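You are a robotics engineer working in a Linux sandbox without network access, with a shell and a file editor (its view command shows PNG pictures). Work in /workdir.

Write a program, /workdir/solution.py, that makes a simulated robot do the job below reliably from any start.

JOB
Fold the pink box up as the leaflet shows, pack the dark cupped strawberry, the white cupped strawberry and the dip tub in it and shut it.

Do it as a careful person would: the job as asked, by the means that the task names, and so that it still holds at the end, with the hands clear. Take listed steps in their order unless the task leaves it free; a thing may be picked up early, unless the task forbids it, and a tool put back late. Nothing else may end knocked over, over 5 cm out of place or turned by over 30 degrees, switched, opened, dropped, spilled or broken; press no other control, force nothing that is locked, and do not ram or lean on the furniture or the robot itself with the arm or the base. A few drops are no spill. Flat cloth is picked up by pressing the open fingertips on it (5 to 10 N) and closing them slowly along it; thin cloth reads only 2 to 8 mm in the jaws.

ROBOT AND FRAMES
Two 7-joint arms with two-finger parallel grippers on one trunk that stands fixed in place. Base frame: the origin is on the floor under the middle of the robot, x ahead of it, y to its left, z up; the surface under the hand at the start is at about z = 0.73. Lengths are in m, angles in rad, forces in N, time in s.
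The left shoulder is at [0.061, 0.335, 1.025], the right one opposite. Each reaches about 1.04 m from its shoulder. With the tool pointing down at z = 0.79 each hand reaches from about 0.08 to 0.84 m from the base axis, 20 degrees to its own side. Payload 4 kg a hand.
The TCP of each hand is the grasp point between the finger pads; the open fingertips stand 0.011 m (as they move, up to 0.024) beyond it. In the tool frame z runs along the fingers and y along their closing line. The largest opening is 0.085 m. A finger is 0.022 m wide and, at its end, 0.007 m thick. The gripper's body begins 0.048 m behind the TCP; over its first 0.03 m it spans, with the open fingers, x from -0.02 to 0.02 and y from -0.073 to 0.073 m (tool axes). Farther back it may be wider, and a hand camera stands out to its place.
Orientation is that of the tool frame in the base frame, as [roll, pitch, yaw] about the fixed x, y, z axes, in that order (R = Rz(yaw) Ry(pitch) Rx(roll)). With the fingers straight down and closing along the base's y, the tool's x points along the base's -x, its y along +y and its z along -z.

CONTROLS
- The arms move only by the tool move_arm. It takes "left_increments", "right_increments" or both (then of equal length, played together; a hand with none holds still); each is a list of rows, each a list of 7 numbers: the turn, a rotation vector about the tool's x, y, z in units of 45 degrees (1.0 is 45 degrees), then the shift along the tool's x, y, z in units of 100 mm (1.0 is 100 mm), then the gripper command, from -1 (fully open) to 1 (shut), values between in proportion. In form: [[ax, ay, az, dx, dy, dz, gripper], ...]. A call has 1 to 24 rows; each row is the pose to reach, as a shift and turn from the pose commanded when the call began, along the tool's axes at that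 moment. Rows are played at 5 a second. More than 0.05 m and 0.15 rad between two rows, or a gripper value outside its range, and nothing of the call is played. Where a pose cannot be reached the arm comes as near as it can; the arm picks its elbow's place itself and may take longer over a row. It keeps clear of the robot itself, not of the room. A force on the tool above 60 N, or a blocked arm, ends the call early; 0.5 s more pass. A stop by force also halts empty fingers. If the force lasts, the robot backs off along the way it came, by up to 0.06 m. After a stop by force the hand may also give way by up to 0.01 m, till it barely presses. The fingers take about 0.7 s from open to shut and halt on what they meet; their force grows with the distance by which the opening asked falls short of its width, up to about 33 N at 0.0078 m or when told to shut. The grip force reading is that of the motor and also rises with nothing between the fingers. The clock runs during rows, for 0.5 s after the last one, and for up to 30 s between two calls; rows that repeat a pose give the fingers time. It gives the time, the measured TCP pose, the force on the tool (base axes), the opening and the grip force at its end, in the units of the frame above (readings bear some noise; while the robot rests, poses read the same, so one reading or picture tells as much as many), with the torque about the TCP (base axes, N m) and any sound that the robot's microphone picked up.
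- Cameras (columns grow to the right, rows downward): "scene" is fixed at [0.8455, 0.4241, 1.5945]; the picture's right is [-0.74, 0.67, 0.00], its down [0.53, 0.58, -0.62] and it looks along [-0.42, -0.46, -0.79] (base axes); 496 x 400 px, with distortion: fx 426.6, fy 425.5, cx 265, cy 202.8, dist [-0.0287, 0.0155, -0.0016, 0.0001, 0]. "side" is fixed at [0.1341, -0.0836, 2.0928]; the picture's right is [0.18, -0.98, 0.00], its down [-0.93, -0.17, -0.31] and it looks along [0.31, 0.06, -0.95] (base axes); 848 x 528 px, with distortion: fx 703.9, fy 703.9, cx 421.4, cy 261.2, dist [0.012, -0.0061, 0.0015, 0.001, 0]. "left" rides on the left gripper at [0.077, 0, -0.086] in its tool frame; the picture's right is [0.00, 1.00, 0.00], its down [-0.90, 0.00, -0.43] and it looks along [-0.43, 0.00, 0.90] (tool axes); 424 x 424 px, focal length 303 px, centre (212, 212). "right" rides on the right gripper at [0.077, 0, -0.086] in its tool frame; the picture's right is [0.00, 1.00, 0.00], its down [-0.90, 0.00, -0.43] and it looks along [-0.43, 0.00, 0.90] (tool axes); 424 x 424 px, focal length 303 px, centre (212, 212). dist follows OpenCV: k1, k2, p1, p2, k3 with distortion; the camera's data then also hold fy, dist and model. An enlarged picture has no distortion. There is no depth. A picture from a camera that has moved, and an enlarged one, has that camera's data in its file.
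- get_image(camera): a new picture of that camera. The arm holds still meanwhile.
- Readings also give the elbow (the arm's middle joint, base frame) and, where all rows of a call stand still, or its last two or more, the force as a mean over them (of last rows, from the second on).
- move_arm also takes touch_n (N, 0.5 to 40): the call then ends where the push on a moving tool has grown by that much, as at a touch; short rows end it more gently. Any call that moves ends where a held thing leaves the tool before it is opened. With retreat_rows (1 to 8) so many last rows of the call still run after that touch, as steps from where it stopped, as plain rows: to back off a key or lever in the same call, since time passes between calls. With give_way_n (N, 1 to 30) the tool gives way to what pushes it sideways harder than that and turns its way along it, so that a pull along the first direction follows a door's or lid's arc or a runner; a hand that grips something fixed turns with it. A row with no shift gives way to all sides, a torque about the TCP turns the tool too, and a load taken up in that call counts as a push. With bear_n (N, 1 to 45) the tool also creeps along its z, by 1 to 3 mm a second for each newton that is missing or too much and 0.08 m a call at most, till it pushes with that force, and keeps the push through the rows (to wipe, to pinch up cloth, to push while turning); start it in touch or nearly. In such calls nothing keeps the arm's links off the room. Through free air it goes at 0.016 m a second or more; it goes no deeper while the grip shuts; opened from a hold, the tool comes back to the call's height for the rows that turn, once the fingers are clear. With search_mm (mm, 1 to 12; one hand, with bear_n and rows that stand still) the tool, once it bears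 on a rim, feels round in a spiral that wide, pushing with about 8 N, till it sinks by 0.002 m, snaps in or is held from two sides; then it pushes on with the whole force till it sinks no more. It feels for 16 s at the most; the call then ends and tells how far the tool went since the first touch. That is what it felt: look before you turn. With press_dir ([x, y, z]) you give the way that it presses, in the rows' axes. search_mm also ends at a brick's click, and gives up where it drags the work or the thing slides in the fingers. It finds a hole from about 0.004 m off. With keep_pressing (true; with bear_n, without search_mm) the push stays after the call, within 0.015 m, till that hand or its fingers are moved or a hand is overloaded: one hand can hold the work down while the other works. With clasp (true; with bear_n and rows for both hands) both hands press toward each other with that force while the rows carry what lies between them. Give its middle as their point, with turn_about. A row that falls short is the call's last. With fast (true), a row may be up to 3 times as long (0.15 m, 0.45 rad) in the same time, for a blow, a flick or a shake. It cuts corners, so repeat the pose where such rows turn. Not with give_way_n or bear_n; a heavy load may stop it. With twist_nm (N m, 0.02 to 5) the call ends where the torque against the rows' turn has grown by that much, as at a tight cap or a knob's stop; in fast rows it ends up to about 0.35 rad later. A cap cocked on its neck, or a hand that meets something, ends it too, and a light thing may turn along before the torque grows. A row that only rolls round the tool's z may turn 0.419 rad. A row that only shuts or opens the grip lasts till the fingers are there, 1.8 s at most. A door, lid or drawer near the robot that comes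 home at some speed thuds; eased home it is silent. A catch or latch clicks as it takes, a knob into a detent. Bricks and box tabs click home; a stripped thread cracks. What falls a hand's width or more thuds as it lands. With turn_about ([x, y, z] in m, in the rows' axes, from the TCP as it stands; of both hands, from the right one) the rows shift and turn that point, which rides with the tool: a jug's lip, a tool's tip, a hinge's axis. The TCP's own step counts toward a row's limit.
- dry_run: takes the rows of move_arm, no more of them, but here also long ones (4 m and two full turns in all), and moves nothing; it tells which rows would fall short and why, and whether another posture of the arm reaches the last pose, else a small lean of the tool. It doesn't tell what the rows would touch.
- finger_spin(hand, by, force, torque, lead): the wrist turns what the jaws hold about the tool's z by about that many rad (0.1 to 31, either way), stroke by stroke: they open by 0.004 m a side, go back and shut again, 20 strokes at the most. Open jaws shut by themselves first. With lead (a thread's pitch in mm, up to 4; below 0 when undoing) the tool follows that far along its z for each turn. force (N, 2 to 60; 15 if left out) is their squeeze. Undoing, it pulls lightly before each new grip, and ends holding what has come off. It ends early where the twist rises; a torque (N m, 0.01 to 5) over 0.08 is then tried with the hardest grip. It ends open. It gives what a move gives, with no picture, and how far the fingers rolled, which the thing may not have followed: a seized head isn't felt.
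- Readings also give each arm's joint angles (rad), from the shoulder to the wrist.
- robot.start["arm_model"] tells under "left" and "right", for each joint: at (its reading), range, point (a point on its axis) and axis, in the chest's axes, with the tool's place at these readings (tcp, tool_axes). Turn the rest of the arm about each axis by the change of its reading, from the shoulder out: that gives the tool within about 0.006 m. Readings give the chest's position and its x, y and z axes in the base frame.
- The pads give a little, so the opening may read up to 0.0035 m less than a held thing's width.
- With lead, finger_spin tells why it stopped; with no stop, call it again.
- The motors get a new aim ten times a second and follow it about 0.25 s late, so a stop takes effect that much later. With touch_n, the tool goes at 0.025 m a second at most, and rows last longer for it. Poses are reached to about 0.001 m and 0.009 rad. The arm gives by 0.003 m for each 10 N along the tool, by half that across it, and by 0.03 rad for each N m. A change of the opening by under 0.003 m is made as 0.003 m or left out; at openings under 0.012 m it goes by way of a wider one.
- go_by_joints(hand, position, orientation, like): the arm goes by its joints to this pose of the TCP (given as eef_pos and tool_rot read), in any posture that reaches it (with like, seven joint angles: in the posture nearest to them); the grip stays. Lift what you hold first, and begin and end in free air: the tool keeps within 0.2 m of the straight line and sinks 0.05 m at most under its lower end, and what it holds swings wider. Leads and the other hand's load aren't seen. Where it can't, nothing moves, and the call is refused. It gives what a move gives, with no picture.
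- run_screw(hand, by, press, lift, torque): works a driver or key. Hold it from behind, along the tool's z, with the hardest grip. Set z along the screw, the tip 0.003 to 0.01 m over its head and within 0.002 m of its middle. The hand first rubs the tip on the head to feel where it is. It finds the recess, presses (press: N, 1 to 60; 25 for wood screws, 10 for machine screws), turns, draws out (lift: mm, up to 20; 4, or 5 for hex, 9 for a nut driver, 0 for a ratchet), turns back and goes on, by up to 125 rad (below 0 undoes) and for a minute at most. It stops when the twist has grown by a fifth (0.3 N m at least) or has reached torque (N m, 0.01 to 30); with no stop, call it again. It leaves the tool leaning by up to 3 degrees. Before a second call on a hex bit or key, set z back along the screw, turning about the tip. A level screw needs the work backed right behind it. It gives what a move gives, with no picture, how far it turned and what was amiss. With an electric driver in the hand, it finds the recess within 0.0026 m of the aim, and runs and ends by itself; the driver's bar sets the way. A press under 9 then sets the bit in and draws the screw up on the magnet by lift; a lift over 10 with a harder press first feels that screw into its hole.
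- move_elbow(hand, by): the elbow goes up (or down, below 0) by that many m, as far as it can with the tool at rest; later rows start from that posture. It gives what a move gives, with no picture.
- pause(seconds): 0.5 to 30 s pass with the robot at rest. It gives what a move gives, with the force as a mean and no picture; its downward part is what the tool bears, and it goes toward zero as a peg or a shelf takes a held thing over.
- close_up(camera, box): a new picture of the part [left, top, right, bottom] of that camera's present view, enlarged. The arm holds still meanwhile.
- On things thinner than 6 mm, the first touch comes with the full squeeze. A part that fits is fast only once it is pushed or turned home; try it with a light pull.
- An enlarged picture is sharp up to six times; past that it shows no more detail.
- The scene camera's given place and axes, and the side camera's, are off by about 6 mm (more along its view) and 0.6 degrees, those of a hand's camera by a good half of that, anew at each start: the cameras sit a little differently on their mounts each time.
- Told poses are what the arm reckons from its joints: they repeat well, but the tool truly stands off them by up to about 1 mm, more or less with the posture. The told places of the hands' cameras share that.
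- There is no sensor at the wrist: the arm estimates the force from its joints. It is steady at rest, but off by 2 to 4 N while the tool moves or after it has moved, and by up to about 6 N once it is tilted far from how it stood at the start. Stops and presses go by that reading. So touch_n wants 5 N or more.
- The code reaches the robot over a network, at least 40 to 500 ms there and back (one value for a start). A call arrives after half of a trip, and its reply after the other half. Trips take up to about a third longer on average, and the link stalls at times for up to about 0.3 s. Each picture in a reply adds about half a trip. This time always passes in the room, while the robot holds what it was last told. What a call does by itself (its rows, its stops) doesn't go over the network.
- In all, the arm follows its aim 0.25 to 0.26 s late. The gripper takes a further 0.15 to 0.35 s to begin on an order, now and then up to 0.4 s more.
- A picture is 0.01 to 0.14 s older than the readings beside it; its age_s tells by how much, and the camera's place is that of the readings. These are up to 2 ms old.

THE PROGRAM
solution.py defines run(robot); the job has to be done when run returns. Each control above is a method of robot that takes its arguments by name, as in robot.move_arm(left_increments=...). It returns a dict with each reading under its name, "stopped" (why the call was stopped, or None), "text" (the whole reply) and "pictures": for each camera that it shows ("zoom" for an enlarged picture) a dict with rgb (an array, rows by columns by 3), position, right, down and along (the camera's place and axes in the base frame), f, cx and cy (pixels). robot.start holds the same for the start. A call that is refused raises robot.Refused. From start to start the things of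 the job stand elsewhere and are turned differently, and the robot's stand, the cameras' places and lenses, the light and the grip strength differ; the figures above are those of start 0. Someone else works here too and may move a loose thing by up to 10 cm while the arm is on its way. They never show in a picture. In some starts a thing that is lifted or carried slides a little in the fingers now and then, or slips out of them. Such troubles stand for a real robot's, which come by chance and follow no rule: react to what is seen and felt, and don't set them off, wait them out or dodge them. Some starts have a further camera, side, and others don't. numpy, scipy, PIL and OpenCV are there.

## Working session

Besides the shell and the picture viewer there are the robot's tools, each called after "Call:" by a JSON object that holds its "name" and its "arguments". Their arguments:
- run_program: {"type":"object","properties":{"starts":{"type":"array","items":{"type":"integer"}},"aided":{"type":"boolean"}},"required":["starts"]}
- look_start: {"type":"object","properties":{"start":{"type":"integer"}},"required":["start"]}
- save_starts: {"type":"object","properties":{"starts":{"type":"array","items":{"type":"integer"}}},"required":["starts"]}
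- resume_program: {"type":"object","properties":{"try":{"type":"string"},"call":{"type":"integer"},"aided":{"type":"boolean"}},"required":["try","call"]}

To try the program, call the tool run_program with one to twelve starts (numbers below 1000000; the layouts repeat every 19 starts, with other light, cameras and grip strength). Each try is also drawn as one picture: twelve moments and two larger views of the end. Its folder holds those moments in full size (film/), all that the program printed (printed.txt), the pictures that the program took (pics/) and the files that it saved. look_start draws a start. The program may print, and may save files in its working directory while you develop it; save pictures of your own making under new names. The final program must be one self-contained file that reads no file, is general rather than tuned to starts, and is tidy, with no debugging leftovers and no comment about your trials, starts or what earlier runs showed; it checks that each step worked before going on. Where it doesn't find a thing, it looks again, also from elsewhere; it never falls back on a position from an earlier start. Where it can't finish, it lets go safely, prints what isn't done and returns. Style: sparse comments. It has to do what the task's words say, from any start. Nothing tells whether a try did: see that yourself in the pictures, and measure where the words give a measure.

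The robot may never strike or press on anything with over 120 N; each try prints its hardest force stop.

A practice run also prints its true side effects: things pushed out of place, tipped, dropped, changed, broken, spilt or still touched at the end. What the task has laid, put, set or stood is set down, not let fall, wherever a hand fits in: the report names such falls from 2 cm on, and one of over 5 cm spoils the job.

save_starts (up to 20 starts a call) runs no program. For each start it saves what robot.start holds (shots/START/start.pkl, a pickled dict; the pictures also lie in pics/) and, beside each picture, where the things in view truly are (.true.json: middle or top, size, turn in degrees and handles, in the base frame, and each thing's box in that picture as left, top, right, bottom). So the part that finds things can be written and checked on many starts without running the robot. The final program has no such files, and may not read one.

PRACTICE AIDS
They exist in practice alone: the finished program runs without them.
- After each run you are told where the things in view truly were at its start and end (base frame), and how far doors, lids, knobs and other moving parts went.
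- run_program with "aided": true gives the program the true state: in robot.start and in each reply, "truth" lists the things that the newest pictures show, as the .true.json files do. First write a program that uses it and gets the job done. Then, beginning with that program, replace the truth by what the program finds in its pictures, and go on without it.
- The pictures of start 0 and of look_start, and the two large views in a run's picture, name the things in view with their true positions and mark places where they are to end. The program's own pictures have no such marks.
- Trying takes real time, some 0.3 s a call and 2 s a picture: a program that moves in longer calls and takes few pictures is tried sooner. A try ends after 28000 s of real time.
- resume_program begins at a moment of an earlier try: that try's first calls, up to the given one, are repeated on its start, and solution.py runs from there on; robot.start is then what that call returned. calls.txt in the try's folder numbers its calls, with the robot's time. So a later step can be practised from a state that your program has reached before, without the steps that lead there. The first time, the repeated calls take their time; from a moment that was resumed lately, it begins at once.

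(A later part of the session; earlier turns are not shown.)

Call:
{"name": "run_program", "arguments": {"starts": [26,31,32,36,35,38,39,41,42,44], "aided": true}}

```text
start 26: the program ran to its end; ended at 691 s after 332 calls; force stops 0; side effects: none; picture: runs/061_start26/film.png
truly, at the start (base frame, m): pink box middle [0.443, 0.076, 0.731], turned 23.0 degrees; dark cupped strawberry middle [0.548, -0.329, 0.752], turned -86.0 degrees; pink box inside top [0.442, 0.078, 0.733], turned 23.0 degrees; white cupped strawberry middle [0.544, -0.259, 0.752], turned -86.0 degrees; dip tub middle [0.539, -0.189, 0.749], turned -176.0 degrees; pink box right back ear middle [0.51, 0.214, 0.731], turned to 0.0 degrees (shut 90.0, open 0.0); pink box right side middle [0.55, 0.121, 0.731], turned to -0.0 degrees (shut 90.0, open 0.0); pink box back wall middle [0.403, 0.169, 0.731], turned to -0.0 degrees (shut 90.0, open 0.0); pink box right lid wing middle [0.462, 0.302, 0.731], turned to 0.0 degrees (shut 90.0, open 0.0); pink box right front ear middle [0.59, 0.027, 0.731], turned to -0.0 degrees (shut 90.0, open 0.0); pink box lid middle [0.366, 0.258, 0.731], turned to -0.0 degrees (shut 90.0, open 0.0); pink box front wall middle [0.482, -0.017, 0.731], turned to -0.0 degrees (shut 90.0, open 0.0); box leaflet middle [0.78, 0.114, 0.863], turned -104.0 degrees; order tray middle [0.543, -0.259, 0.735], turned -176.0 degrees; pink box wall top middle [0.493, -0.043, 0.731], turned to -0.0 degrees (shut 90.0, open 0.0); pink box left back ear middle [0.297, 0.123, 0.731], turned to 0.0 degrees (shut 90.0, open 0.0)
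truly, at the end (base frame, m): pink box middle [0.474, 0.053, 0.731], turned 4.0 degrees; dark cupped strawberry middle [0.524, 0.071, 0.751], turned -93.0 degrees; pink box inside top [0.474, 0.055, 0.733], turned 4.0 degrees; white cupped strawberry middle [0.424, 0.064, 0.751], turned -88.0 degrees; dip tub middle [0.475, 0.042, 0.748], turned -134.0 degrees; order tray middle [0.543, -0.259, 0.735], turned -176.0 degrees; pink box wall top middle [0.479, -0.02, 0.781], turned to 89.7 degrees (shut 90.0, open 0.0); pink box left front ear middle [0.418, -0.025, 0.756], turned to 89.6 degrees (shut 90.0, open 0.0); pink box front wall middle [0.48, -0.024, 0.756], turned to 89.4 degrees (shut 90.0, open 0.0); pink box inner wall middle [0.479, -0.016, 0.756], turned to 89.5 degrees (shut 90.0, open 0.0); pink box lid flap middle [0.479, -0.013, 0.758], turned to 90.0 degrees (shut 90.0, open 0.0); pink box back wall middle [0.468, 0.129, 0.756], turned to 90.5 degrees (shut 90.0, open 0.0); pink box left back ear middle [0.405, 0.121, 0.756], turned to 90.0 degrees (shut 90.0, open 0.0); pink box right front ear middle [0.541, -0.015, 0.756], turned to 89.6 degrees (shut 90.0, open 0.0); pink box lid middle [0.474, 0.058, 0.779], turned to 90.3 degrees (shut 90.0, open 0.0); pink box left lid wing middle [0.386, 0.048, 0.761], turned to 88.0 degrees (shut 90.0, open 0.0)
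truly, parts that move: pink box right back ear turns from 90 (shut) to 0 (open) degrees: 0 at the start, -77 to 157.9 on the way, 90 at the end; pink box right side turns from 90 (shut) to 0 (open) degrees: -0 at the start, -0 to 160.4 on the way, 90.6 at the end; pink box back wall turns from 90 (shut) to 0 (open) degrees: -0 at the start, -0.2 to 90.5 on the way, 90.5 at the end; pink box right lid wing turns from 90 (shut) to 0 (open) degrees: 0 at the start, 0 to 99 on the way, 88 at the end; pink box right front ear turns from 90 (shut) to 0 (open) degrees: -0 at the start, -77 to 158.4 on the way, 89.6 at the end; pink box lid turns from 90 (shut) to 0 (open) degrees: -0 at the start, -1.2 to 90.3 on the way, 90.3 at the end; pink box front wall turns from 90 (shut) to 0 (open) degrees: -0 at the start, -0 to 90.5 on the way, 89.4 at the end; pink box wall top turns from 90 (shut) to 0 (open) degrees: -0 at the start, -0 to 98.3 on the way, 89.7 at the end

start 31: the program ran to its end; ended at 622 s after 298 calls; force stops 0; side effects: none; picture: runs/061_start31/film.png
truly, at the start (base frame, m): pink box middle [0.54, 0.007, 0.731], turned 12.0 degrees; dark cupped strawberry middle [0.673, -0.204, 0.752], turned 103.0 degrees; pink box inside top [0.54, 0.009, 0.733], turned 12.0 degrees; white cupped strawberry middle [0.688, -0.272, 0.752], turned 103.0 degrees; dip tub middle [0.704, -0.34, 0.749], turned 13.0 degrees; pink box back wall middle [0.52, 0.106, 0.731], turned to -0.0 degrees (shut 90.0, open 0.0); pink box right back ear middle [0.634, 0.129, 0.731], turned to 0.0 degrees (shut 90.0, open 0.0); pink box right side middle [0.654, 0.03, 0.731], turned to 0.0 degrees (shut 90.0, open 0.0); pink box lid middle [0.501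, 0.2, 0.731], turned to 0.0 degrees (shut 90.0, open 0.0); pink box left back ear middle [0.407, 0.083, 0.731], turned to 0.0 degrees (shut 90.0, open 0.0); pink box left side middle [0.427, -0.016, 0.731], turned to -0.0 degrees (shut 90.0, open 0.0); pink box right lid wing middle [0.604, 0.225, 0.731], turned to 0.0 degrees (shut 90.0, open 0.0); pink box front wall middle [0.561, -0.092, 0.731], turned to -0.0 degrees (shut 90.0, open 0.0); pink box left lid wing middle [0.397, 0.182, 0.731], turned to 0.0 degrees (shut 90.0, open 0.0); pink box wall top middle [0.566, -0.119, 0.731], turned to -0.0 degrees (shut 90.0, open 0.0); pink box right front ear middle [0.675, -0.07, 0.731], turned to -0.0 degrees (shut 90.0, open 0.0)
truly, at the end (base frame, m): pink box middle [0.529, 0.056, 0.731], turned 7.0 degrees; dark cupped strawberry middle [0.577, 0.075, 0.751], turned 92.0 degrees; pink box inside top [0.529, 0.057, 0.733], turned 7.0 degrees; white cupped strawberry middle [0.48, 0.064, 0.751], turned 92.0 degrees; dip tub middle [0.532, 0.041, 0.748], turned 75.0 degrees; pink box lid flap middle [0.511, 0.206, 0.906], turned to 85.0 degrees (shut 90.0, open 0.0); pink box left lid wing middle [0.42, 0.17, 0.841], turned to 65.4 degrees (shut 90.0, open 0.0); pink box lid middle [0.513, 0.195, 0.831], turned to 22.6 degrees (shut 90.0, open 0.0); pink box right lid wing middle [0.612, 0.194, 0.84], turned to 53.5 degrees (shut 90.0, open 0.0); pink box left front ear middle [0.477, -0.025, 0.755], turned to 89.6 degrees (shut 90.0, open 0.0); pink box wall top middle [0.538, -0.017, 0.781], turned to 86.2 degrees (shut 90.0, open 0.0); order tray middle [0.689, -0.272, 0.735], turned 13.0 degrees; pink box back wall middle [0.518, 0.149, 0.749], turned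 to 43.8 degrees (shut 90.0, open 0.0); pink box front wall middle [0.539, -0.021, 0.756], turned to 89.4 degrees (shut 90.0, open 0.0); pink box left back ear middle [0.458, 0.121, 0.755], turned to 89.8 degrees (shut 90.0, open 0.0); pink box inner wall middle [0.538, -0.014, 0.757], turned to 92.9 degrees (shut 90.0, open 0.0)
truly, parts that move: pink box back wall turns from 90 (shut) to 0 (open) degrees: -0 at the start, -0.2 to 90.5 on the way, 43.8 at the end; pink box right back ear turns from 90 (shut) to 0 (open) degrees: 0 at the start, -76.6 to 159.4 on the way, 90.8 at the end; pink box right side turns from 90 (shut) to 0 (open) degrees: 0 at the start, 0 to 160.3 on the way, 88.9 at the end; pink box lid turns from 90 (shut) to 0 (open) degrees: 0 at the start, -1.2 to 48.4 on the way, 22.6 at the end; pink box left back ear turns from 90 (shut) to 0 (open) degrees: 0 at the start, -78.1 to 157.9 on the way, 89.8 at the end; pink box left side turns from 90 (shut) to 0 (open) degrees: -0 at the start, -0 to 160.8 on the way, 91.2 at the end; pink box right lid wing turns from 90 (shut) to 0 (open) degrees: 0 at the start, 0 to 99.9 on the way, 53.5 at the end; pink box front wall turns from 90 (shut) to 0 (open) degrees: -0 at the start, -0 to 90.5 on the way, 89.4 at the end
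Stopped: the box is not found again. Not done: shut the box.

start 32: the program ran to its end; ended at 664 s after 322 calls; force stops 0; side effects: none; picture: runs/061_start32/film.png
truly, at the start (base frame, m): pink box middle [0.445, -0.084, 0.731], turned -12.0 degrees; dark cupped strawberry middle [0.453, -0.358, 0.752], turned -9.0 degrees; pink box inside top [0.445, -0.082, 0.733], turned -12.0 degrees; white cupped strawberry middle [0.384, -0.347, 0.752], turned -9.0 degrees; dip tub middle [0.315, -0.336, 0.749], turned -99.0 degrees; pink box left back ear middle [0.353, 0.039, 0.731], turned to 0.0 degrees (shut 90.0, open 0.0); pink box left side middle [0.332, -0.059, 0.731], turned to 0.0 degrees (shut 90.0, open 0.0); pink box back wall middle [0.467, 0.015, 0.731], turned to -0.0 degrees (shut 90.0, open 0.0); pink box left lid wing middle [0.385, 0.135, 0.731], turned to 0.0 degrees (shut 90.0, open 0.0); pink box lid middle [0.487, 0.109, 0.731], turned to 0.0 degrees (shut 90.0, open 0.0); pink box left front ear middle [0.31, -0.159, 0.731], turned to -0.0 degrees (shut 90.0, open 0.0); pink box front wall middle [0.423, -0.183, 0.731], turned to -0.0 degrees (shut 90.0, open 0.0); pink box right back ear middle [0.58, -0.01, 0.731], turned to 0.0 degrees (shut 90.0, open 0.0); pink box wall top middle [0.417, -0.21, 0.731], turned to -0.0 degrees (shut 90.0, open 0.0); pink box right side middle [0.558, -0.109, 0.731], turned to 0.0 degrees (shut 90.0, open 0.0); pink box inner wall middle [0.411, -0.237, 0.731], turned to 0.0 degrees (shut 90.0, open 0.0)
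truly, at the end (base frame, m): pink box middle [0.429, -0.077, 0.731], turned -6.0 degrees; dark cupped strawberry middle [0.48, -0.068, 0.751], turned 83.0 degrees; pink box inside top [0.429, -0.076, 0.733], turned -6.0 degrees; white cupped strawberry middle [0.379, -0.057, 0.751], turned 80.0 degrees; dip tub middle [0.426, -0.089, 0.748], turned -42.0 degrees; pink box wall top middle [0.421, -0.151, 0.78], turned to 93.0 degrees (shut 90.0, open 0.0); order tray middle [0.384, -0.347, 0.735], turned -99.0 degrees; pink box front wall middle [0.42, -0.154, 0.756], turned to 89.4 degrees (shut 90.0, open 0.0); pink box lid flap middle [0.421, -0.144, 0.758], turned to 90.0 degrees (shut 90.0, open 0.0); pink box inner wall middle [0.421, -0.147, 0.756], turned to 86.1 degrees (shut 90.0, open 0.0); pink box right front ear middle [0.482, -0.157, 0.756], turned to 89.6 degrees (shut 90.0, open 0.0); pink box left front ear middle [0.359, -0.143, 0.756], turned to 89.6 degrees (shut 90.0, open 0.0); pink box lid middle [0.429, -0.073, 0.779], turned to 90.3 degrees (shut 90.0, open 0.0); pink box right lid wing middle [0.516, -0.086, 0.761], turned to 87.9 degrees (shut 90.0, open 0.0); pink box right side middle [0.52, -0.088, 0.756], turned to 90.4 degrees (shut 90.0, open 0.0); pink box left lid wing middle [0.342, -0.066, 0.761], turned to 88.0 degrees (shut 90.0, open 0.0)
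truly, parts that move: pink box left back ear turns from 90 (shut) to 0 (open) degrees: 0 at the start, -77.3 to 157.6 on the way, 90 at the end; pink box left side turns from 90 (shut) to 0 (open) degrees: 0 at the start, 0 to 160.7 on the way, 90.8 at the end; pink box back wall turns from 90 (shut) to 0 (open) degrees: -0 at the start, -0.2 to 90.5 on the way, 90.5 at the end; pink box left lid wing turns from 90 (shut) to 0 (open) degrees: 0 at the start, 0 to 100.4 on the way, 88 at the end; pink box lid turns from 90 (shut) to 0 (open) degrees: 0 at the start, -1.2 to 90.3 on the way, 90.3 at the end; pink box left front ear turns from 90 (shut) to 0 (open) degrees: -0 at the start, -77.4 to 160.4 on the way, 89.6 at the end; pink box front wall turns from 90 (shut) to 0 (open) degrees: -0 at the start, -0 to 90.5 on the way, 89.4 at the end; pink box right back ear turns from 90 (shut) to 0 (open) degrees: 0 at the start, -77 to 158.6 on the way, 90 at the end

start 36: the program ran to its end; ended at 668 s after 320 calls; force stops 0; side effects: none; picture: runs/061_start36/film.png
truly, at the start (base frame, m): pink box middle [0.393, 0.123, 0.731], turned 22.0 degrees; dark cupped strawberry middle [0.404, -0.176, 0.752], turned 176.0 degrees; pink box inside top [0.392, 0.124, 0.733], turned 22.0 degrees; white cupped strawberry middle [0.473, -0.18, 0.752], turned 176.0 degrees; dip tub middle [0.543, -0.184, 0.749], turned 86.0 degrees; order tray middle [0.474, -0.18, 0.735], turned 86.0 degrees; pink box right side middle [0.501, 0.166, 0.731], turned to -0.0 degrees (shut 90.0, open 0.0); pink box front wall middle [0.43, 0.029, 0.731], turned to -0.0 degrees (shut 90.0, open 0.0); pink box right front ear middle [0.539, 0.071, 0.731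], turned to -0.0 degrees (shut 90.0, open 0.0); pink box back wall middle [0.355, 0.217, 0.731], turned to -0.0 degrees (shut 90.0, open 0.0); pink box right back ear middle [0.463, 0.259, 0.731], turned to 0.0 degrees (shut 90.0, open 0.0); pink box wall top middle [0.441, 0.003, 0.731], turned to -0.0 degrees (shut 90.0, open 0.0); pink box inner wall middle [0.451, -0.023, 0.731], turned to -0.0 degrees (shut 90.0, open 0.0); pink box left side middle [0.285, 0.08, 0.731], turned to -0.0 degrees (shut 90.0, open 0.0); pink box left front ear middle [0.323, -0.015, 0.731], turned to -0.0 degrees (shut 90.0, open 0.0); pink box left back ear middle [0.248, 0.173, 0.731], turned to 0.0 degrees (shut 90.0, open 0.0)
truly, at the end (base frame, m): pink box middle [0.48, 0.106, 0.731], turned 3.0 degrees; dark cupped strawberry middle [0.53, 0.122, 0.751], turned -90.0 degrees; pink box inside top [0.48, 0.107, 0.733], turned 3.0 degrees; white cupped strawberry middle [0.43, 0.117, 0.751], turned -93.0 degrees; dip tub middle [0.481, 0.094, 0.748], turned 126.0 degrees; order tray middle [0.474, -0.18, 0.735], turned 86.0 degrees; pink box back wall middle [0.476, 0.182, 0.756], turned to 90.5 degrees (shut 90.0, open 0.0); pink box left back ear middle [0.413, 0.176, 0.756], turned to 90.7 degrees (shut 90.0, open 0.0); pink box right back ear middle [0.54, 0.182, 0.755], turned to 90.1 degrees (shut 90.0, open 0.0); pink box lid middle [0.48, 0.11, 0.778], turned to 91.1 degrees (shut 90.0, open 0.0); pink box wall top middle [0.483, 0.032, 0.781], turned to 88.4 degrees (shut 90.0, open 0.0); pink box left lid wing middle [0.392, 0.104, 0.76], turned to 88.0 degrees (shut 90.0, open 0.0); pink box left side middle [0.389, 0.102, 0.756], turned to 90.9 degrees (shut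 90.0, open 0.0); pink box left front ear middle [0.421, 0.03, 0.756], turned to 89.6 degrees (shut 90.0, open 0.0); pink box front wall middle [0.483, 0.029, 0.756], turned to 89.4 degrees (shut 90.0, open 0.0); pink box inner wall middle [0.483, 0.036, 0.757], turned to 90.8 degrees (shut 90.0, open 0.0)
truly, parts that move: pink box right side turns from 90 (shut) to 0 (open) degrees: -0 at the start, -0 to 160.3 on the way, 91 at the end; pink box front wall turns from 90 (shut) to 0 (open) degrees: -0 at the start, -0 to 90.6 on the way, 89.4 at the end; pink box right front ear turns from 90 (shut) to 0 (open) degrees: -0 at the start, -76.5 to 159.9 on the way, 89.6 at the end; pink box back wall turns from 90 (shut) to 0 (open) degrees: -0 at the start, -0.2 to 90.5 on the way, 90.5 at the end; pink box right back ear turns from 90 (shut) to 0 (open) degrees: 0 at the start, -76.4 to 157.8 on the way, 90.1 at the end; pink box wall top turns from 90 (shut) to 0 (open) degrees: -0 at the start, -0 to 97.6 on the way, 88.4 at the end; pink box inner wall turns from 90 (shut) to 0 (open) degrees: -0 at the start, -1.5 to 109.1 on the way, 90.8 at the end; pink box left side turns from 90 (shut) to 0 (open) degrees: -0 at the start, -0 to 160.4 on the way, 90.9 at the end

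start 35: the program ran to its end; ended at 707 s after 301 calls; force stops 0; side effects: none; picture: runs/061_start35/film.png
truly, at the start (base frame, m): pink box middle [0.509, 0.064, 0.731], turned -12.0 degrees; dark cupped strawberry middle [0.442, -0.238, 0.752], turned 108.0 degrees; pink box inside top [0.509, 0.066, 0.733], turned -12.0 degrees; white cupped strawberry middle [0.464, -0.304, 0.752], turned 108.0 degrees; dip tub middle [0.487, -0.371, 0.749], turned 18.0 degrees; pink box left side middle [0.395, 0.088, 0.731], turned to 0.0 degrees (shut 90.0, open 0.0); pink box left back ear middle [0.417, 0.187, 0.731], turned to 0.0 degrees (shut 90.0, open 0.0); pink box back wall middle [0.53, 0.163, 0.731], turned to -0.0 degrees (shut 90.0, open 0.0); pink box front wall middle [0.488, -0.035, 0.731], turned to -0.0 degrees (shut 90.0, open 0.0); pink box left front ear middle [0.374, -0.012, 0.731], turned to -0.0 degrees (shut 90.0, open 0.0); order tray middle [0.465, -0.304, 0.735], turned 18.0 degrees; pink box wall top middle [0.482, -0.062, 0.731], turned to -0.0 degrees (shut 90.0, open 0.0); pink box inner wall middle [0.476, -0.089, 0.731], turned to -0.0 degrees (shut 90.0, open 0.0); pink box right side middle [0.622, 0.039, 0.731], turned to 0.0 degrees (shut 90.0, open 0.0); pink box right back ear middle [0.644, 0.138, 0.731], turned to 0.0 degrees (shut 90.0, open 0.0); pink box lid middle [0.551, 0.257, 0.731], turned to 0.0 degrees (shut 90.0, open 0.0)
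truly, at the end (base frame, m): pink box middle [0.509, 0.056, 0.731], turned -11.0 degrees; pink box inside top [0.509, 0.058, 0.733], turned -11.0 degrees; dip tub middle [0.508, 0.044, 0.748], turned 67.0 degrees; order tray middle [0.465, -0.304, 0.735], turned 18.0 degrees; pink box wall top middle [0.494, -0.016, 0.781], turned to 89.1 degrees (shut 90.0, open 0.0); pink box front wall middle [0.494, -0.019, 0.756], turned to 89.4 degrees (shut 90.0, open 0.0); pink box left back ear middle [0.461, 0.14, 0.755], turned to 90.9 degrees (shut 90.0, open 0.0); pink box left front ear middle [0.434, -0.004, 0.755], turned to 89.6 degrees (shut 90.0, open 0.0); pink box inner wall middle [0.495, -0.012, 0.756], turned to 90.1 degrees (shut 90.0, open 0.0); pink box lid flap middle [0.496, -0.009, 0.757], turned to 89.5 degrees (shut 90.0, open 0.0); pink box right front ear middle [0.555, -0.028, 0.756], turned to 89.6 degrees (shut 90.0, open 0.0); pink box back wall middle [0.524, 0.131, 0.756], turned to 90.5 degrees (shut 90.0, open 0.0); pink box left lid wing middle [0.423, 0.075, 0.76], turned to 88.0 degrees (shut 90.0, open 0.0); pink box left side middle [0.419, 0.074, 0.756], turned to 91.1 degrees (shut 90.0, open 0.0); pink box right back ear middle [0.586, 0.115, 0.756], turned to 91.5 degrees (shut 90.0, open 0.0); pink box lid middle [0.51, 0.06, 0.779], turned to 90.8 degrees (shut 90.0, open 0.0)
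truly, parts that move: pink box left side turns from 90 (shut) to 0 (open) degrees: 0 at the start, 0 to 161.1 on the way, 91.1 at the end; pink box left back ear turns from 90 (shut) to 0 (open) degrees: 0 at the start, -78.9 to 158.5 on the way, 90.9 at the end; pink box back wall turns from 90 (shut) to 0 (open) degrees: -0 at the start, -0.2 to 90.6 on the way, 90.5 at the end; pink box front wall turns from 90 (shut) to 0 (open) degrees: -0 at the start, -0 to 90.6 on the way, 89.4 at the end; pink box left front ear turns from 90 (shut) to 0 (open) degrees: -0 at the start, -78.9 to 158.3 on the way, 89.6 at the end; pink box wall top turns from 90 (shut) to 0 (open) degrees: -0 at the start, -0 to 98.3 on the way, 89.1 at the end; pink box inner wall turns from 90 (shut) to 0 (open) degrees: -0 at the start, -1.6 to 106.9 on the way, 90.1 at the end; pink box right side turns from 90 (shut) to 0 (open) degrees: 0 at the start, 0 to 160.5 on the way, 89.9 at the end

start 38: the program ran to its end; ended at 643 s after 296 calls; force stops 0; side effects: none; picture: runs/061_start38/film.png
truly, at the start (base frame, m): pink box middle [0.491, 0.044, 0.731], turned 12.0 degrees; dark cupped strawberry middle [0.613, -0.218, 0.752], turned 55.0 degrees; pink box inside top [0.491, 0.046, 0.733], turned 12.0 degrees; white cupped strawberry middle [0.573, -0.275, 0.752], turned 55.0 degrees; dip tub middle [0.533, -0.333, 0.749], turned -35.0 degrees; pink box left side middle [0.377, 0.02, 0.731], turned to -0.0 degrees (shut 90.0, open 0.0); pink box back wall middle [0.47, 0.143, 0.731], turned to -0.0 degrees (shut 90.0, open 0.0); pink box left back ear middle [0.357, 0.119, 0.731], turned to 0.0 degrees (shut 90.0, open 0.0); pink box front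 wall middle [0.512, -0.055, 0.731], turned to -0.0 degrees (shut 90.0, open 0.0); pink box left front ear middle [0.399, -0.08, 0.731], turned to -0.0 degrees (shut 90.0, open 0.0); pink box wall top middle [0.518, -0.082, 0.731], turned to -0.0 degrees (shut 90.0, open 0.0); pink box right side middle [0.605, 0.068, 0.731], turned to 0.0 degrees (shut 90.0, open 0.0); pink box right back ear middle [0.584, 0.166, 0.731], turned to 0.0 degrees (shut 90.0, open 0.0); pink box inner wall middle [0.523, -0.109, 0.731], turned to -0.0 degrees (shut 90.0, open 0.0); pink box lid middle [0.45, 0.237, 0.731], turned to 0.0 degrees (shut 90.0, open 0.0); order tray middle [0.573, -0.275, 0.735], turned -35.0 degrees
truly, at the end (base frame, m): pink box middle [0.506, 0.026, 0.731], turned 10.0 degrees; dark cupped strawberry middle [0.552, 0.049, 0.751], turned 99.0 degrees; pink box inside top [0.506, 0.028, 0.733], turned 10.0 degrees; white cupped strawberry middle [0.453, 0.031, 0.751], turned 95.0 degrees; dip tub middle [0.506, 0.015, 0.748], turned 30.0 degrees; order tray middle [0.573, -0.275, 0.735], turned -35.0 degrees; pink box left front ear middle [0.458, -0.057, 0.755], turned to 89.6 degrees (shut 90.0, open 0.0); pink box wall top middle [0.519, -0.046, 0.781], turned to 88.7 degrees (shut 90.0, open 0.0); pink box front wall middle [0.52, -0.049, 0.756], turned to 89.4 degrees (shut 90.0, open 0.0); pink box inner wall middle [0.518, -0.042, 0.757], turned to 90.4 degrees (shut 90.0, open 0.0); pink box lid flap middle [0.518, -0.039, 0.759], turned to 90.4 degrees (shut 90.0, open 0.0); pink box left lid wing middle [0.419, 0.012, 0.761], turned to 88.1 degrees (shut 90.0, open 0.0); pink box right front ear middle [0.58, -0.035, 0.756], turned to 89.6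 degrees (shut 90.0, open 0.0); pink box left side middle [0.416, 0.01, 0.756], turned to 91.2 degrees (shut 90.0, open 0.0); pink box lid middle [0.505, 0.031, 0.78], turned to 89.9 degrees (shut 90.0, open 0.0); pink box back wall middle [0.492, 0.101, 0.756], turned to 90.5 degrees (shut 90.0, open 0.0)
truly, parts that move: pink box left side turns from 90 (shut) to 0 (open) degrees: -0 at the start, -0 to 161.1 on the way, 91.2 at the end; pink box back wall turns from 90 (shut) to 0 (open) degrees: -0 at the start, -0.2 to 90.5 on the way, 90.5 at the end; pink box left back ear turns from 90 (shut) to 0 (open) degrees: 0 at the start, -78.8 to 157.7 on the way, 90.8 at the end; pink box front wall turns from 90 (shut) to 0 (open) degrees: -0 at the start, -0 to 90.5 on the way, 89.4 at the end; pink box left front ear turns from 90 (shut) to 0 (open) degrees: -0 at the start, -78.8 to 157.2 on the way, 89.6 at the end; pink box wall top turns from 90 (shut) to 0 (open) degrees: -0 at the start, -1.1 to 98.3 on the way, 88.7 at the end; pink box right side turns from 90 (shut) to 0 (open) degrees: 0 at the start, 0 to 160 on the way, 89.9 at the end; pink box right back ear turns from 90 (shut) to 0 (open) degrees: 0 at the start, -75.6 to 159.2 on the way, 90.3 at the end

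start 39: the program ran to its end; ended at 685 s after 313 calls; force stops 0; side effects: none; picture: runs/061_start39/film.png
truly, at the start (base frame, m): pink box middle [0.477, 0.069, 0.731], turned -11.0 degrees; dark cupped strawberry middle [0.386, -0.203, 0.752], turned 148.0 degrees; pink box inside top [0.477, 0.07, 0.733], turned -11.0 degrees; white cupped strawberry middle [0.445, -0.24, 0.752], turned 148.0 degrees; dip tub middle [0.505, -0.277, 0.749], turned 58.0 degrees; order tray middle [0.445, -0.24, 0.735], turned 58.0 degrees; pink box front wall middle [0.457, -0.031, 0.731], turned to -0.0 degrees (shut 90.0, open 0.0); pink box left side middle [0.363, 0.091, 0.731], turned to 0.0 degrees (shut 90.0, open 0.0); pink box back wall middle [0.496, 0.168, 0.731], turned to -0.0 degrees (shut 90.0, open 0.0); pink box wall top middle [0.452, -0.058, 0.731], turned to -0.0 degrees (shut 90.0, open 0.0); pink box left front ear middle [0.343, -0.009, 0.731], turned to -0.0 degrees (shut 90.0, open 0.0); pink box right side middle [0.591, 0.046, 0.731], turned to 0.0 degrees (shut 90.0, open 0.0); pink box inner wall middle [0.446, -0.085, 0.731], turned to 0.0 degrees (shut 90.0, open 0.0); pink box left back ear middle [0.383, 0.19, 0.731], turned to 0.0 degrees (shut 90.0, open 0.0); pink box right front ear middle [0.571, -0.054, 0.731], turned to -0.0 degrees (shut 90.0, open 0.0); pink box right back ear middle [0.61, 0.145, 0.731], turned to 0.0 degrees (shut 90.0, open 0.0)
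truly, at the end (base frame, m): pink box middle [0.47, 0.057, 0.731], turned -11.0 degrees; dark cupped strawberry middle [0.522, 0.06, 0.751], turned 76.0 degrees; pink box inside top [0.471, 0.059, 0.733], turned -11.0 degrees; white cupped strawberry middle [0.422, 0.081, 0.751], turned -104.0 degrees; dip tub middle [0.466, 0.045, 0.748], turned 93.0 degrees; order tray middle [0.445, -0.24, 0.735], turned 58.0 degrees; pink box wall top middle [0.456, -0.015, 0.781], turned to 88.0 degrees (shut 90.0, open 0.0); pink box front wall middle [0.455, -0.018, 0.756], turned to 89.4 degrees (shut 90.0, open 0.0); pink box left back ear middle [0.422, 0.141, 0.756], turned to 90.1 degrees (shut 90.0, open 0.0); pink box right front ear middle [0.516, -0.027, 0.756], turned to 89.6 degrees (shut 90.0, open 0.0); pink box inner wall middle [0.457, -0.011, 0.757], turned to 91.1 degrees (shut 90.0, open 0.0); pink box lid flap middle [0.457, -0.008, 0.757], turned to 89.5 degrees (shut 90.0, open 0.0); pink box left front ear middle [0.395, -0.003, 0.756], turned to 89.6 degrees (shut 90.0, open 0.0); pink box back wall middle [0.485, 0.132, 0.756], turned to 90.5 degrees (shut 90.0, open 0.0); pink box right back ear middle [0.547, 0.116, 0.756], turned to 90.1 degrees (shut 90.0, open 0.0); pink box left lid wing middle [0.385, 0.076, 0.76], turned to 87.9 degrees (shut 90.0, open 0.0)
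truly, parts that move: pink box front wall turns from 90 (shut) to 0 (open) degrees: -0 at the start, -0.1 to 90.6 on the way, 89.4 at the end; pink box left side turns from 90 (shut) to 0 (open) degrees: 0 at the start, 0 to 161.1 on the way, 89.9 at the end; pink box back wall turns from 90 (shut) to 0 (open) degrees: -0 at the start, -0.2 to 90.5 on the way, 90.5 at the end; pink box wall top turns from 90 (shut) to 0 (open) degrees: -0 at the start, -1.1 to 98.5 on the way, 88 at the end; pink box left front ear turns from 90 (shut) to 0 (open) degrees: -0 at the start, -78.9 to 160.8 on the way, 89.6 at the end; pink box right side turns from 90 (shut) to 0 (open) degrees: 0 at the start, 0 to 160.3 on the way, 90.9 at the end; pink box inner wall turns from 90 (shut) to 0 (open) degrees: 0 at the start, -1.5 to 109.4 on the way, 91.1 at the end; pink box left back ear turns from 90 (shut) to 0 (open) degrees: 0 at the start, -78.9 to 158 on the way, 90.1 at the end

start 41: the program ran to its end; ended at 721 s after 327 calls; force stops 0; side effects: none; picture: runs/061_start41/film.png
truly, at the start (base frame, m): pink box middle [0.559, 0.075, 0.731], turned 25.0 degrees; dark cupped strawberry middle [0.537, -0.188, 0.752], turned 90.0 degrees; pink box inside top [0.558, 0.076, 0.733], turned 25.0 degrees; white cupped strawberry middle [0.537, -0.258, 0.752], turned 90.0 degrees; dip tub middle [0.538, -0.328, 0.749], turned 0.0 degrees; pink box back wall middle [0.516, 0.166, 0.731], turned to -0.0 degrees (shut 90.0, open 0.0); pink box lid middle [0.475, 0.253, 0.731], turned to -0.0 degrees (shut 90.0, open 0.0); pink box left back ear middle [0.411, 0.116, 0.731], turned to 0.0 degrees (shut 90.0, open 0.0); pink box right back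 ear middle [0.621, 0.215, 0.731], turned to 0.0 degrees (shut 90.0, open 0.0); pink box left side middle [0.454, 0.025, 0.731], turned to 0.0 degrees (shut 90.0, open 0.0); pink box right side middle [0.664, 0.124, 0.731], turned to 0.0 degrees (shut 90.0, open 0.0); order tray middle [0.538, -0.258, 0.735], turned 0.0 degrees; pink box left lid wing middle [0.378, 0.211, 0.731], turned to 0.0 degrees (shut 90.0, open 0.0); pink box right lid wing middle [0.569, 0.301, 0.731], turned to 0.0 degrees (shut 90.0, open 0.0); pink box front wall middle [0.602, -0.017, 0.731], turned to -0.0 degrees (shut 90.0, open 0.0); pink box lid flap middle [0.436, 0.336, 0.731], turned to 0.0 degrees (shut 90.0, open 0.0)
truly, at the end (base frame, m): pink box middle [0.552, 0.066, 0.731], turned 10.0 degrees; dark cupped strawberry middle [0.599, 0.09, 0.751], turned 99.0 degrees; pink box inside top [0.552, 0.067, 0.733], turned 10.0 degrees; white cupped strawberry middle [0.502, 0.072, 0.751], turned 98.0 degrees; dip tub middle [0.555, 0.055, 0.748], turned 64.0 degrees; order tray middle [0.538, -0.258, 0.735], turned 0.0 degrees; pink box left front ear middle [0.504, -0.017, 0.756], turned to 89.6 degrees (shut 90.0, open 0.0); pink box wall top middle [0.565, -0.007, 0.781], turned to 86.9 degrees (shut 90.0, open 0.0); pink box left back ear middle [0.477, 0.126, 0.756], turned to 90.5 degrees (shut 90.0, open 0.0); pink box back wall middle [0.539, 0.141, 0.756], turned to 90.5 degrees (shut 90.0, open 0.0); pink box front wall middle [0.566, -0.01, 0.756], turned to 89.4 degrees (shut 90.0, open 0.0); pink box inner wall middle [0.564, -0.003, 0.757], turned to 92.2 degrees (shut 90.0, open 0.0); pink box lid flap middle [0.564, 0.0, 0.758], turned to 89.9 degrees (shut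 90.0, open 0.0); pink box left lid wing middle [0.466, 0.052, 0.761], turned to 88.0 degrees (shut 90.0, open 0.0); pink box left side middle [0.463, 0.05, 0.756], turned to 90.9 degrees (shut 90.0, open 0.0)
truly, parts that move: pink box back wall turns from 90 (shut) to 0 (open) degrees: -0 at the start, -0.2 to 90.5 on the way, 90.5 at the end; pink box lid turns from 90 (shut) to 0 (open) degrees: -0 at the start, -1.2 to 90.4 on the way, 90.4 at the end; pink box left back ear turns from 90 (shut) to 0 (open) degrees: 0 at the start, -77.8 to 158.4 on the way, 90.5 at the end; pink box right back ear turns from 90 (shut) to 0 (open) degrees: 0 at the start, -76.9 to 159.1 on the way, 90.7 at the end; pink box left side turns from 90 (shut) to 0 (open) degrees: 0 at the start, 0 to 160.8 on the way, 90.9 at the end; pink box right side turns from 90 (shut) to 0 (open) degrees: 0 at the start, 0 to 160.4 on the way, 91 at the end; pink box left lid wing turns from 90 (shut) to 0 (open) degrees: 0 at the start, 0 to 98.3 on the way, 88 at the end; pink box right lid wing turns from 90 (shut) to 0 (open) degrees: 0 at the start, 0 to 103.8 on the way, 88 at the end

start 42: the program ran to its end; ended at 695 s after 296 calls; force stops 0; side effects: none; picture: runs/061_start42/film.png
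truly, at the start (base frame, m): pink box middle [0.474, -0.022, 0.731], turned -13.0 degrees; dark cupped strawberry middle [0.505, -0.277, 0.752], turned 15.0 degrees; pink box inside top [0.474, -0.02, 0.733], turned -13.0 degrees; white cupped strawberry middle [0.438, -0.295, 0.752], turned 15.0 degrees; dip tub middle [0.37, -0.314, 0.749], turned -75.0 degrees; pink box left side middle [0.361, 0.004, 0.731], turned to 0.0 degrees (shut 90.0, open 0.0); pink box left front ear middle [0.338, -0.096, 0.731], turned to -0.0 degrees (shut 90.0, open 0.0); pink box front wall middle [0.452, -0.121, 0.731], turned to -0.0 degrees (shut 90.0, open 0.0); pink box left back ear middle [0.383, 0.102, 0.731], turned to 0.0 degrees (shut 90.0, open 0.0); pink box wall top middle [0.445, -0.148, 0.731], turned to -0.0 degrees (shut 90.0, open 0.0); pink box inner wall middle [0.439, -0.175, 0.731], turned to 0.0 degrees (shut 90.0, open 0.0); pink box back wall middle [0.496, 0.077, 0.731], turned to -0.0 degrees (shut 90.0, open 0.0); order tray middle [0.438, -0.295, 0.735], turned -75.0 degrees; pink box right side middle [0.587, -0.048, 0.731], turned to 0.0 degrees (shut 90.0, open 0.0); pink box right front ear middle [0.564, -0.148, 0.731], turned to -0.0 degrees (shut 90.0, open 0.0); pink box left lid wing middle [0.415, 0.197, 0.731], turned to 0.0 degrees (shut 90.0, open 0.0)
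truly, at the end (base frame, m): pink box middle [0.453, -0.016, 0.731], turned -11.0 degrees; dark cupped strawberry middle [0.504, -0.011, 0.751], turned 78.0 degrees; pink box inside top [0.454, -0.014, 0.733], turned -11.0 degrees; white cupped strawberry middle [0.407, 0.008, 0.751], turned 79.0 degrees; dip tub middle [0.45, -0.03, 0.748], turned -35.0 degrees; order tray middle [0.438, -0.295, 0.735], turned -75.0 degrees; pink box wall top middle [0.44, -0.088, 0.781], turned to 90.4 degrees (shut 90.0, open 0.0); pink box front wall middle [0.439, -0.091, 0.756], turned to 89.4 degrees (shut 90.0, open 0.0); pink box inner wall middle [0.44, -0.084, 0.756], turned to 88.8 degrees (shut 90.0, open 0.0); pink box right front ear middle [0.501, -0.1, 0.756], turned to 89.6 degrees (shut 90.0, open 0.0); pink box lid flap middle [0.441, -0.081, 0.757], turned to 89.5 degrees (shut 90.0, open 0.0); pink box left front ear middle [0.379, -0.077, 0.756], turned to 89.6 degrees (shut 90.0, open 0.0); pink box lid middle [0.454, -0.011, 0.779], turned to 90.8 degrees (shut 90.0, open 0.0); pink box right lid wing middle [0.54, -0.03, 0.76], turned to 87.9 degrees (shut 90.0, open 0.0); pink box right side middle [0.543, -0.033, 0.756], turned to 90.3 degrees (shut 90.0, open 0.0); pink box left lid wing middle [0.367, 0.002, 0.76], turned to 88.0 degrees (shut 90.0, open 0.0)
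truly, parts that move: pink box left side turns from 90 (shut) to 0 (open) degrees: 0 at the start, 0 to 160.9 on the way, 90.6 at the end; pink box left front ear turns from 90 (shut) to 0 (open) degrees: -0 at the start, -78.4 to 159.1 on the way, 89.6 at the end; pink box front wall turns from 90 (shut) to 0 (open) degrees: -0 at the start, -0 to 90.6 on the way, 89.4 at the end; pink box left back ear turns from 90 (shut) to 0 (open) degrees: 0 at the start, -78.3 to 159.5 on the way, 91.2 at the end; pink box wall top turns from 90 (shut) to 0 (open) degrees: -0 at the start, -0 to 98.3 on the way, 90.4 at the end; pink box inner wall turns from 90 (shut) to 0 (open) degrees: 0 at the start, -1.3 to 109.3 on the way, 88.8 at the end; pink box back wall turns from 90 (shut) to 0 (open) degrees: -0 at the start, -0.2 to 90.5 on the way, 90.5 at the end; pink box right side turns from 90 (shut) to 0 (open) degrees: 0 at the start, 0 to 160.6 on the way, 90.3 at the end

start 44: the program ran to its end; ended at 663 s after 302 calls; force stops 0; side effects: none; picture: runs/061_start44/film.png
truly, at the start (base frame, m): pink box middle [0.388, 0.104, 0.731], turned -5.0 degrees; dark cupped strawberry middle [0.398, -0.232, 0.752], turned 178.0 degrees; pink box inside top [0.388, 0.106, 0.733], turned -5.0 degrees; white cupped strawberry middle [0.468, -0.234, 0.752], turned 178.0 degrees; dip tub middle [0.538, -0.236, 0.749], turned 88.0 degrees; pink box right side middle [0.504, 0.093, 0.731], turned to 0.0 degrees (shut 90.0, open 0.0); pink box right front ear middle [0.494, -0.009, 0.731], turned to -0.0 degrees (shut 90.0, open 0.0); order tray middle [0.468, -0.234, 0.735], turned 88.0 degrees; pink box front wall middle [0.379, 0.003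, 0.731], turned to -0.0 degrees (shut 90.0, open 0.0); pink box wall top middle [0.376, -0.025, 0.731], turned to -0.0 degrees (shut 90.0, open 0.0); pink box right back ear middle [0.513, 0.194, 0.731], turned to 0.0 degrees (shut 90.0, open 0.0); pink box back wall middle [0.398, 0.205, 0.731], turned to -0.0 degrees (shut 90.0, open 0.0); pink box inner wall middle [0.374, -0.052, 0.731], turned to 0.0 degrees (shut 90.0, open 0.0); pink box left side middle [0.273, 0.115, 0.731], turned to 0.0 degrees (shut 90.0, open 0.0); pink box left front ear middle [0.263, 0.013, 0.731], turned to -0.0 degrees (shut 90.0, open 0.0); box leaflet middle [0.741, 0.174, 0.863], turned -95.0 degrees
truly, at the end (base frame, m): pink box middle [0.438, 0.089, 0.731], turned -10.0 degrees; dark cupped strawberry middle [0.489, 0.094, 0.751], turned -106.0 degrees; pink box inside top [0.439, 0.091, 0.733], turned -10.0 degrees; white cupped strawberry middle [0.389, 0.113, 0.751], turned -103.0 degrees; dip tub middle [0.436, 0.078, 0.748], turned 121.0 degrees; order tray middle [0.468, -0.234, 0.735], turned 88.0 degrees; pink box left back ear middle [0.389, 0.172, 0.756], turned to 90.3 degrees (shut 90.0, open 0.0); pink box back wall middle [0.452, 0.164, 0.756], turned to 90.5 degrees (shut 90.0, open 0.0); pink box wall top middle [0.425, 0.017, 0.781], turned to 90.5 degrees (shut 90.0, open 0.0); pink box right front ear middle [0.486, 0.006, 0.756], turned to 89.6 degrees (shut 90.0, open 0.0); pink box front wall middle [0.425, 0.014, 0.756], turned to 89.4 degrees (shut 90.0, open 0.0); pink box lid middle [0.439, 0.094, 0.779], turned to 91.0 degrees (shut 90.0, open 0.0); pink box inner wall middle [0.426, 0.021, 0.756], turned to 88.7 degrees (shut 90.0, open 0.0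); pink box lid flap middle [0.426, 0.024, 0.757], turned to 89.4 degrees (shut 90.0, open 0.0); pink box left lid wing middle [0.353, 0.107, 0.76], turned to 88.0 degrees (shut 90.0, open 0.0); pink box left side middle [0.349, 0.105, 0.756], turned to 90.8 degrees (shut 90.0, open 0.0)
truly, parts that move: pink box right side turns from 90 (shut) to 0 (open) degrees: 0 at the start, 0 to 160.4 on the way, 90.9 at the end; pink box right front ear turns from 90 (shut) to 0 (open) degrees: -0 at the start, -77.1 to 158.5 on the way, 89.6 at the end; pink box front wall turns from 90 (shut) to 0 (open) degrees: -0 at the start, -0 to 90.5 on the way, 89.4 at the end; pink box wall top turns from 90 (shut) to 0 (open) degrees: -0 at the start, -0 to 98.4 on the way, 90.5 at the end; pink box right back ear turns from 90 (shut) to 0 (open) degrees: 0 at the start, -77.1 to 156.4 on the way, 90.1 at the end; pink box back wall turns from 90 (shut) to 0 (open) degrees: -0 at the start, -0.2 to 90.5 on the way, 90.5 at the end; pink box inner wall turns from 90 (shut) to 0 (open) degrees: 0 at the start, -1.6 to 108.8 on the way, 88.7 at the end; pink box left side turns from 90 (shut) to 0 (open) degrees: 0 at the start, 0 to 160.9 on the way, 90.8 at the end
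```

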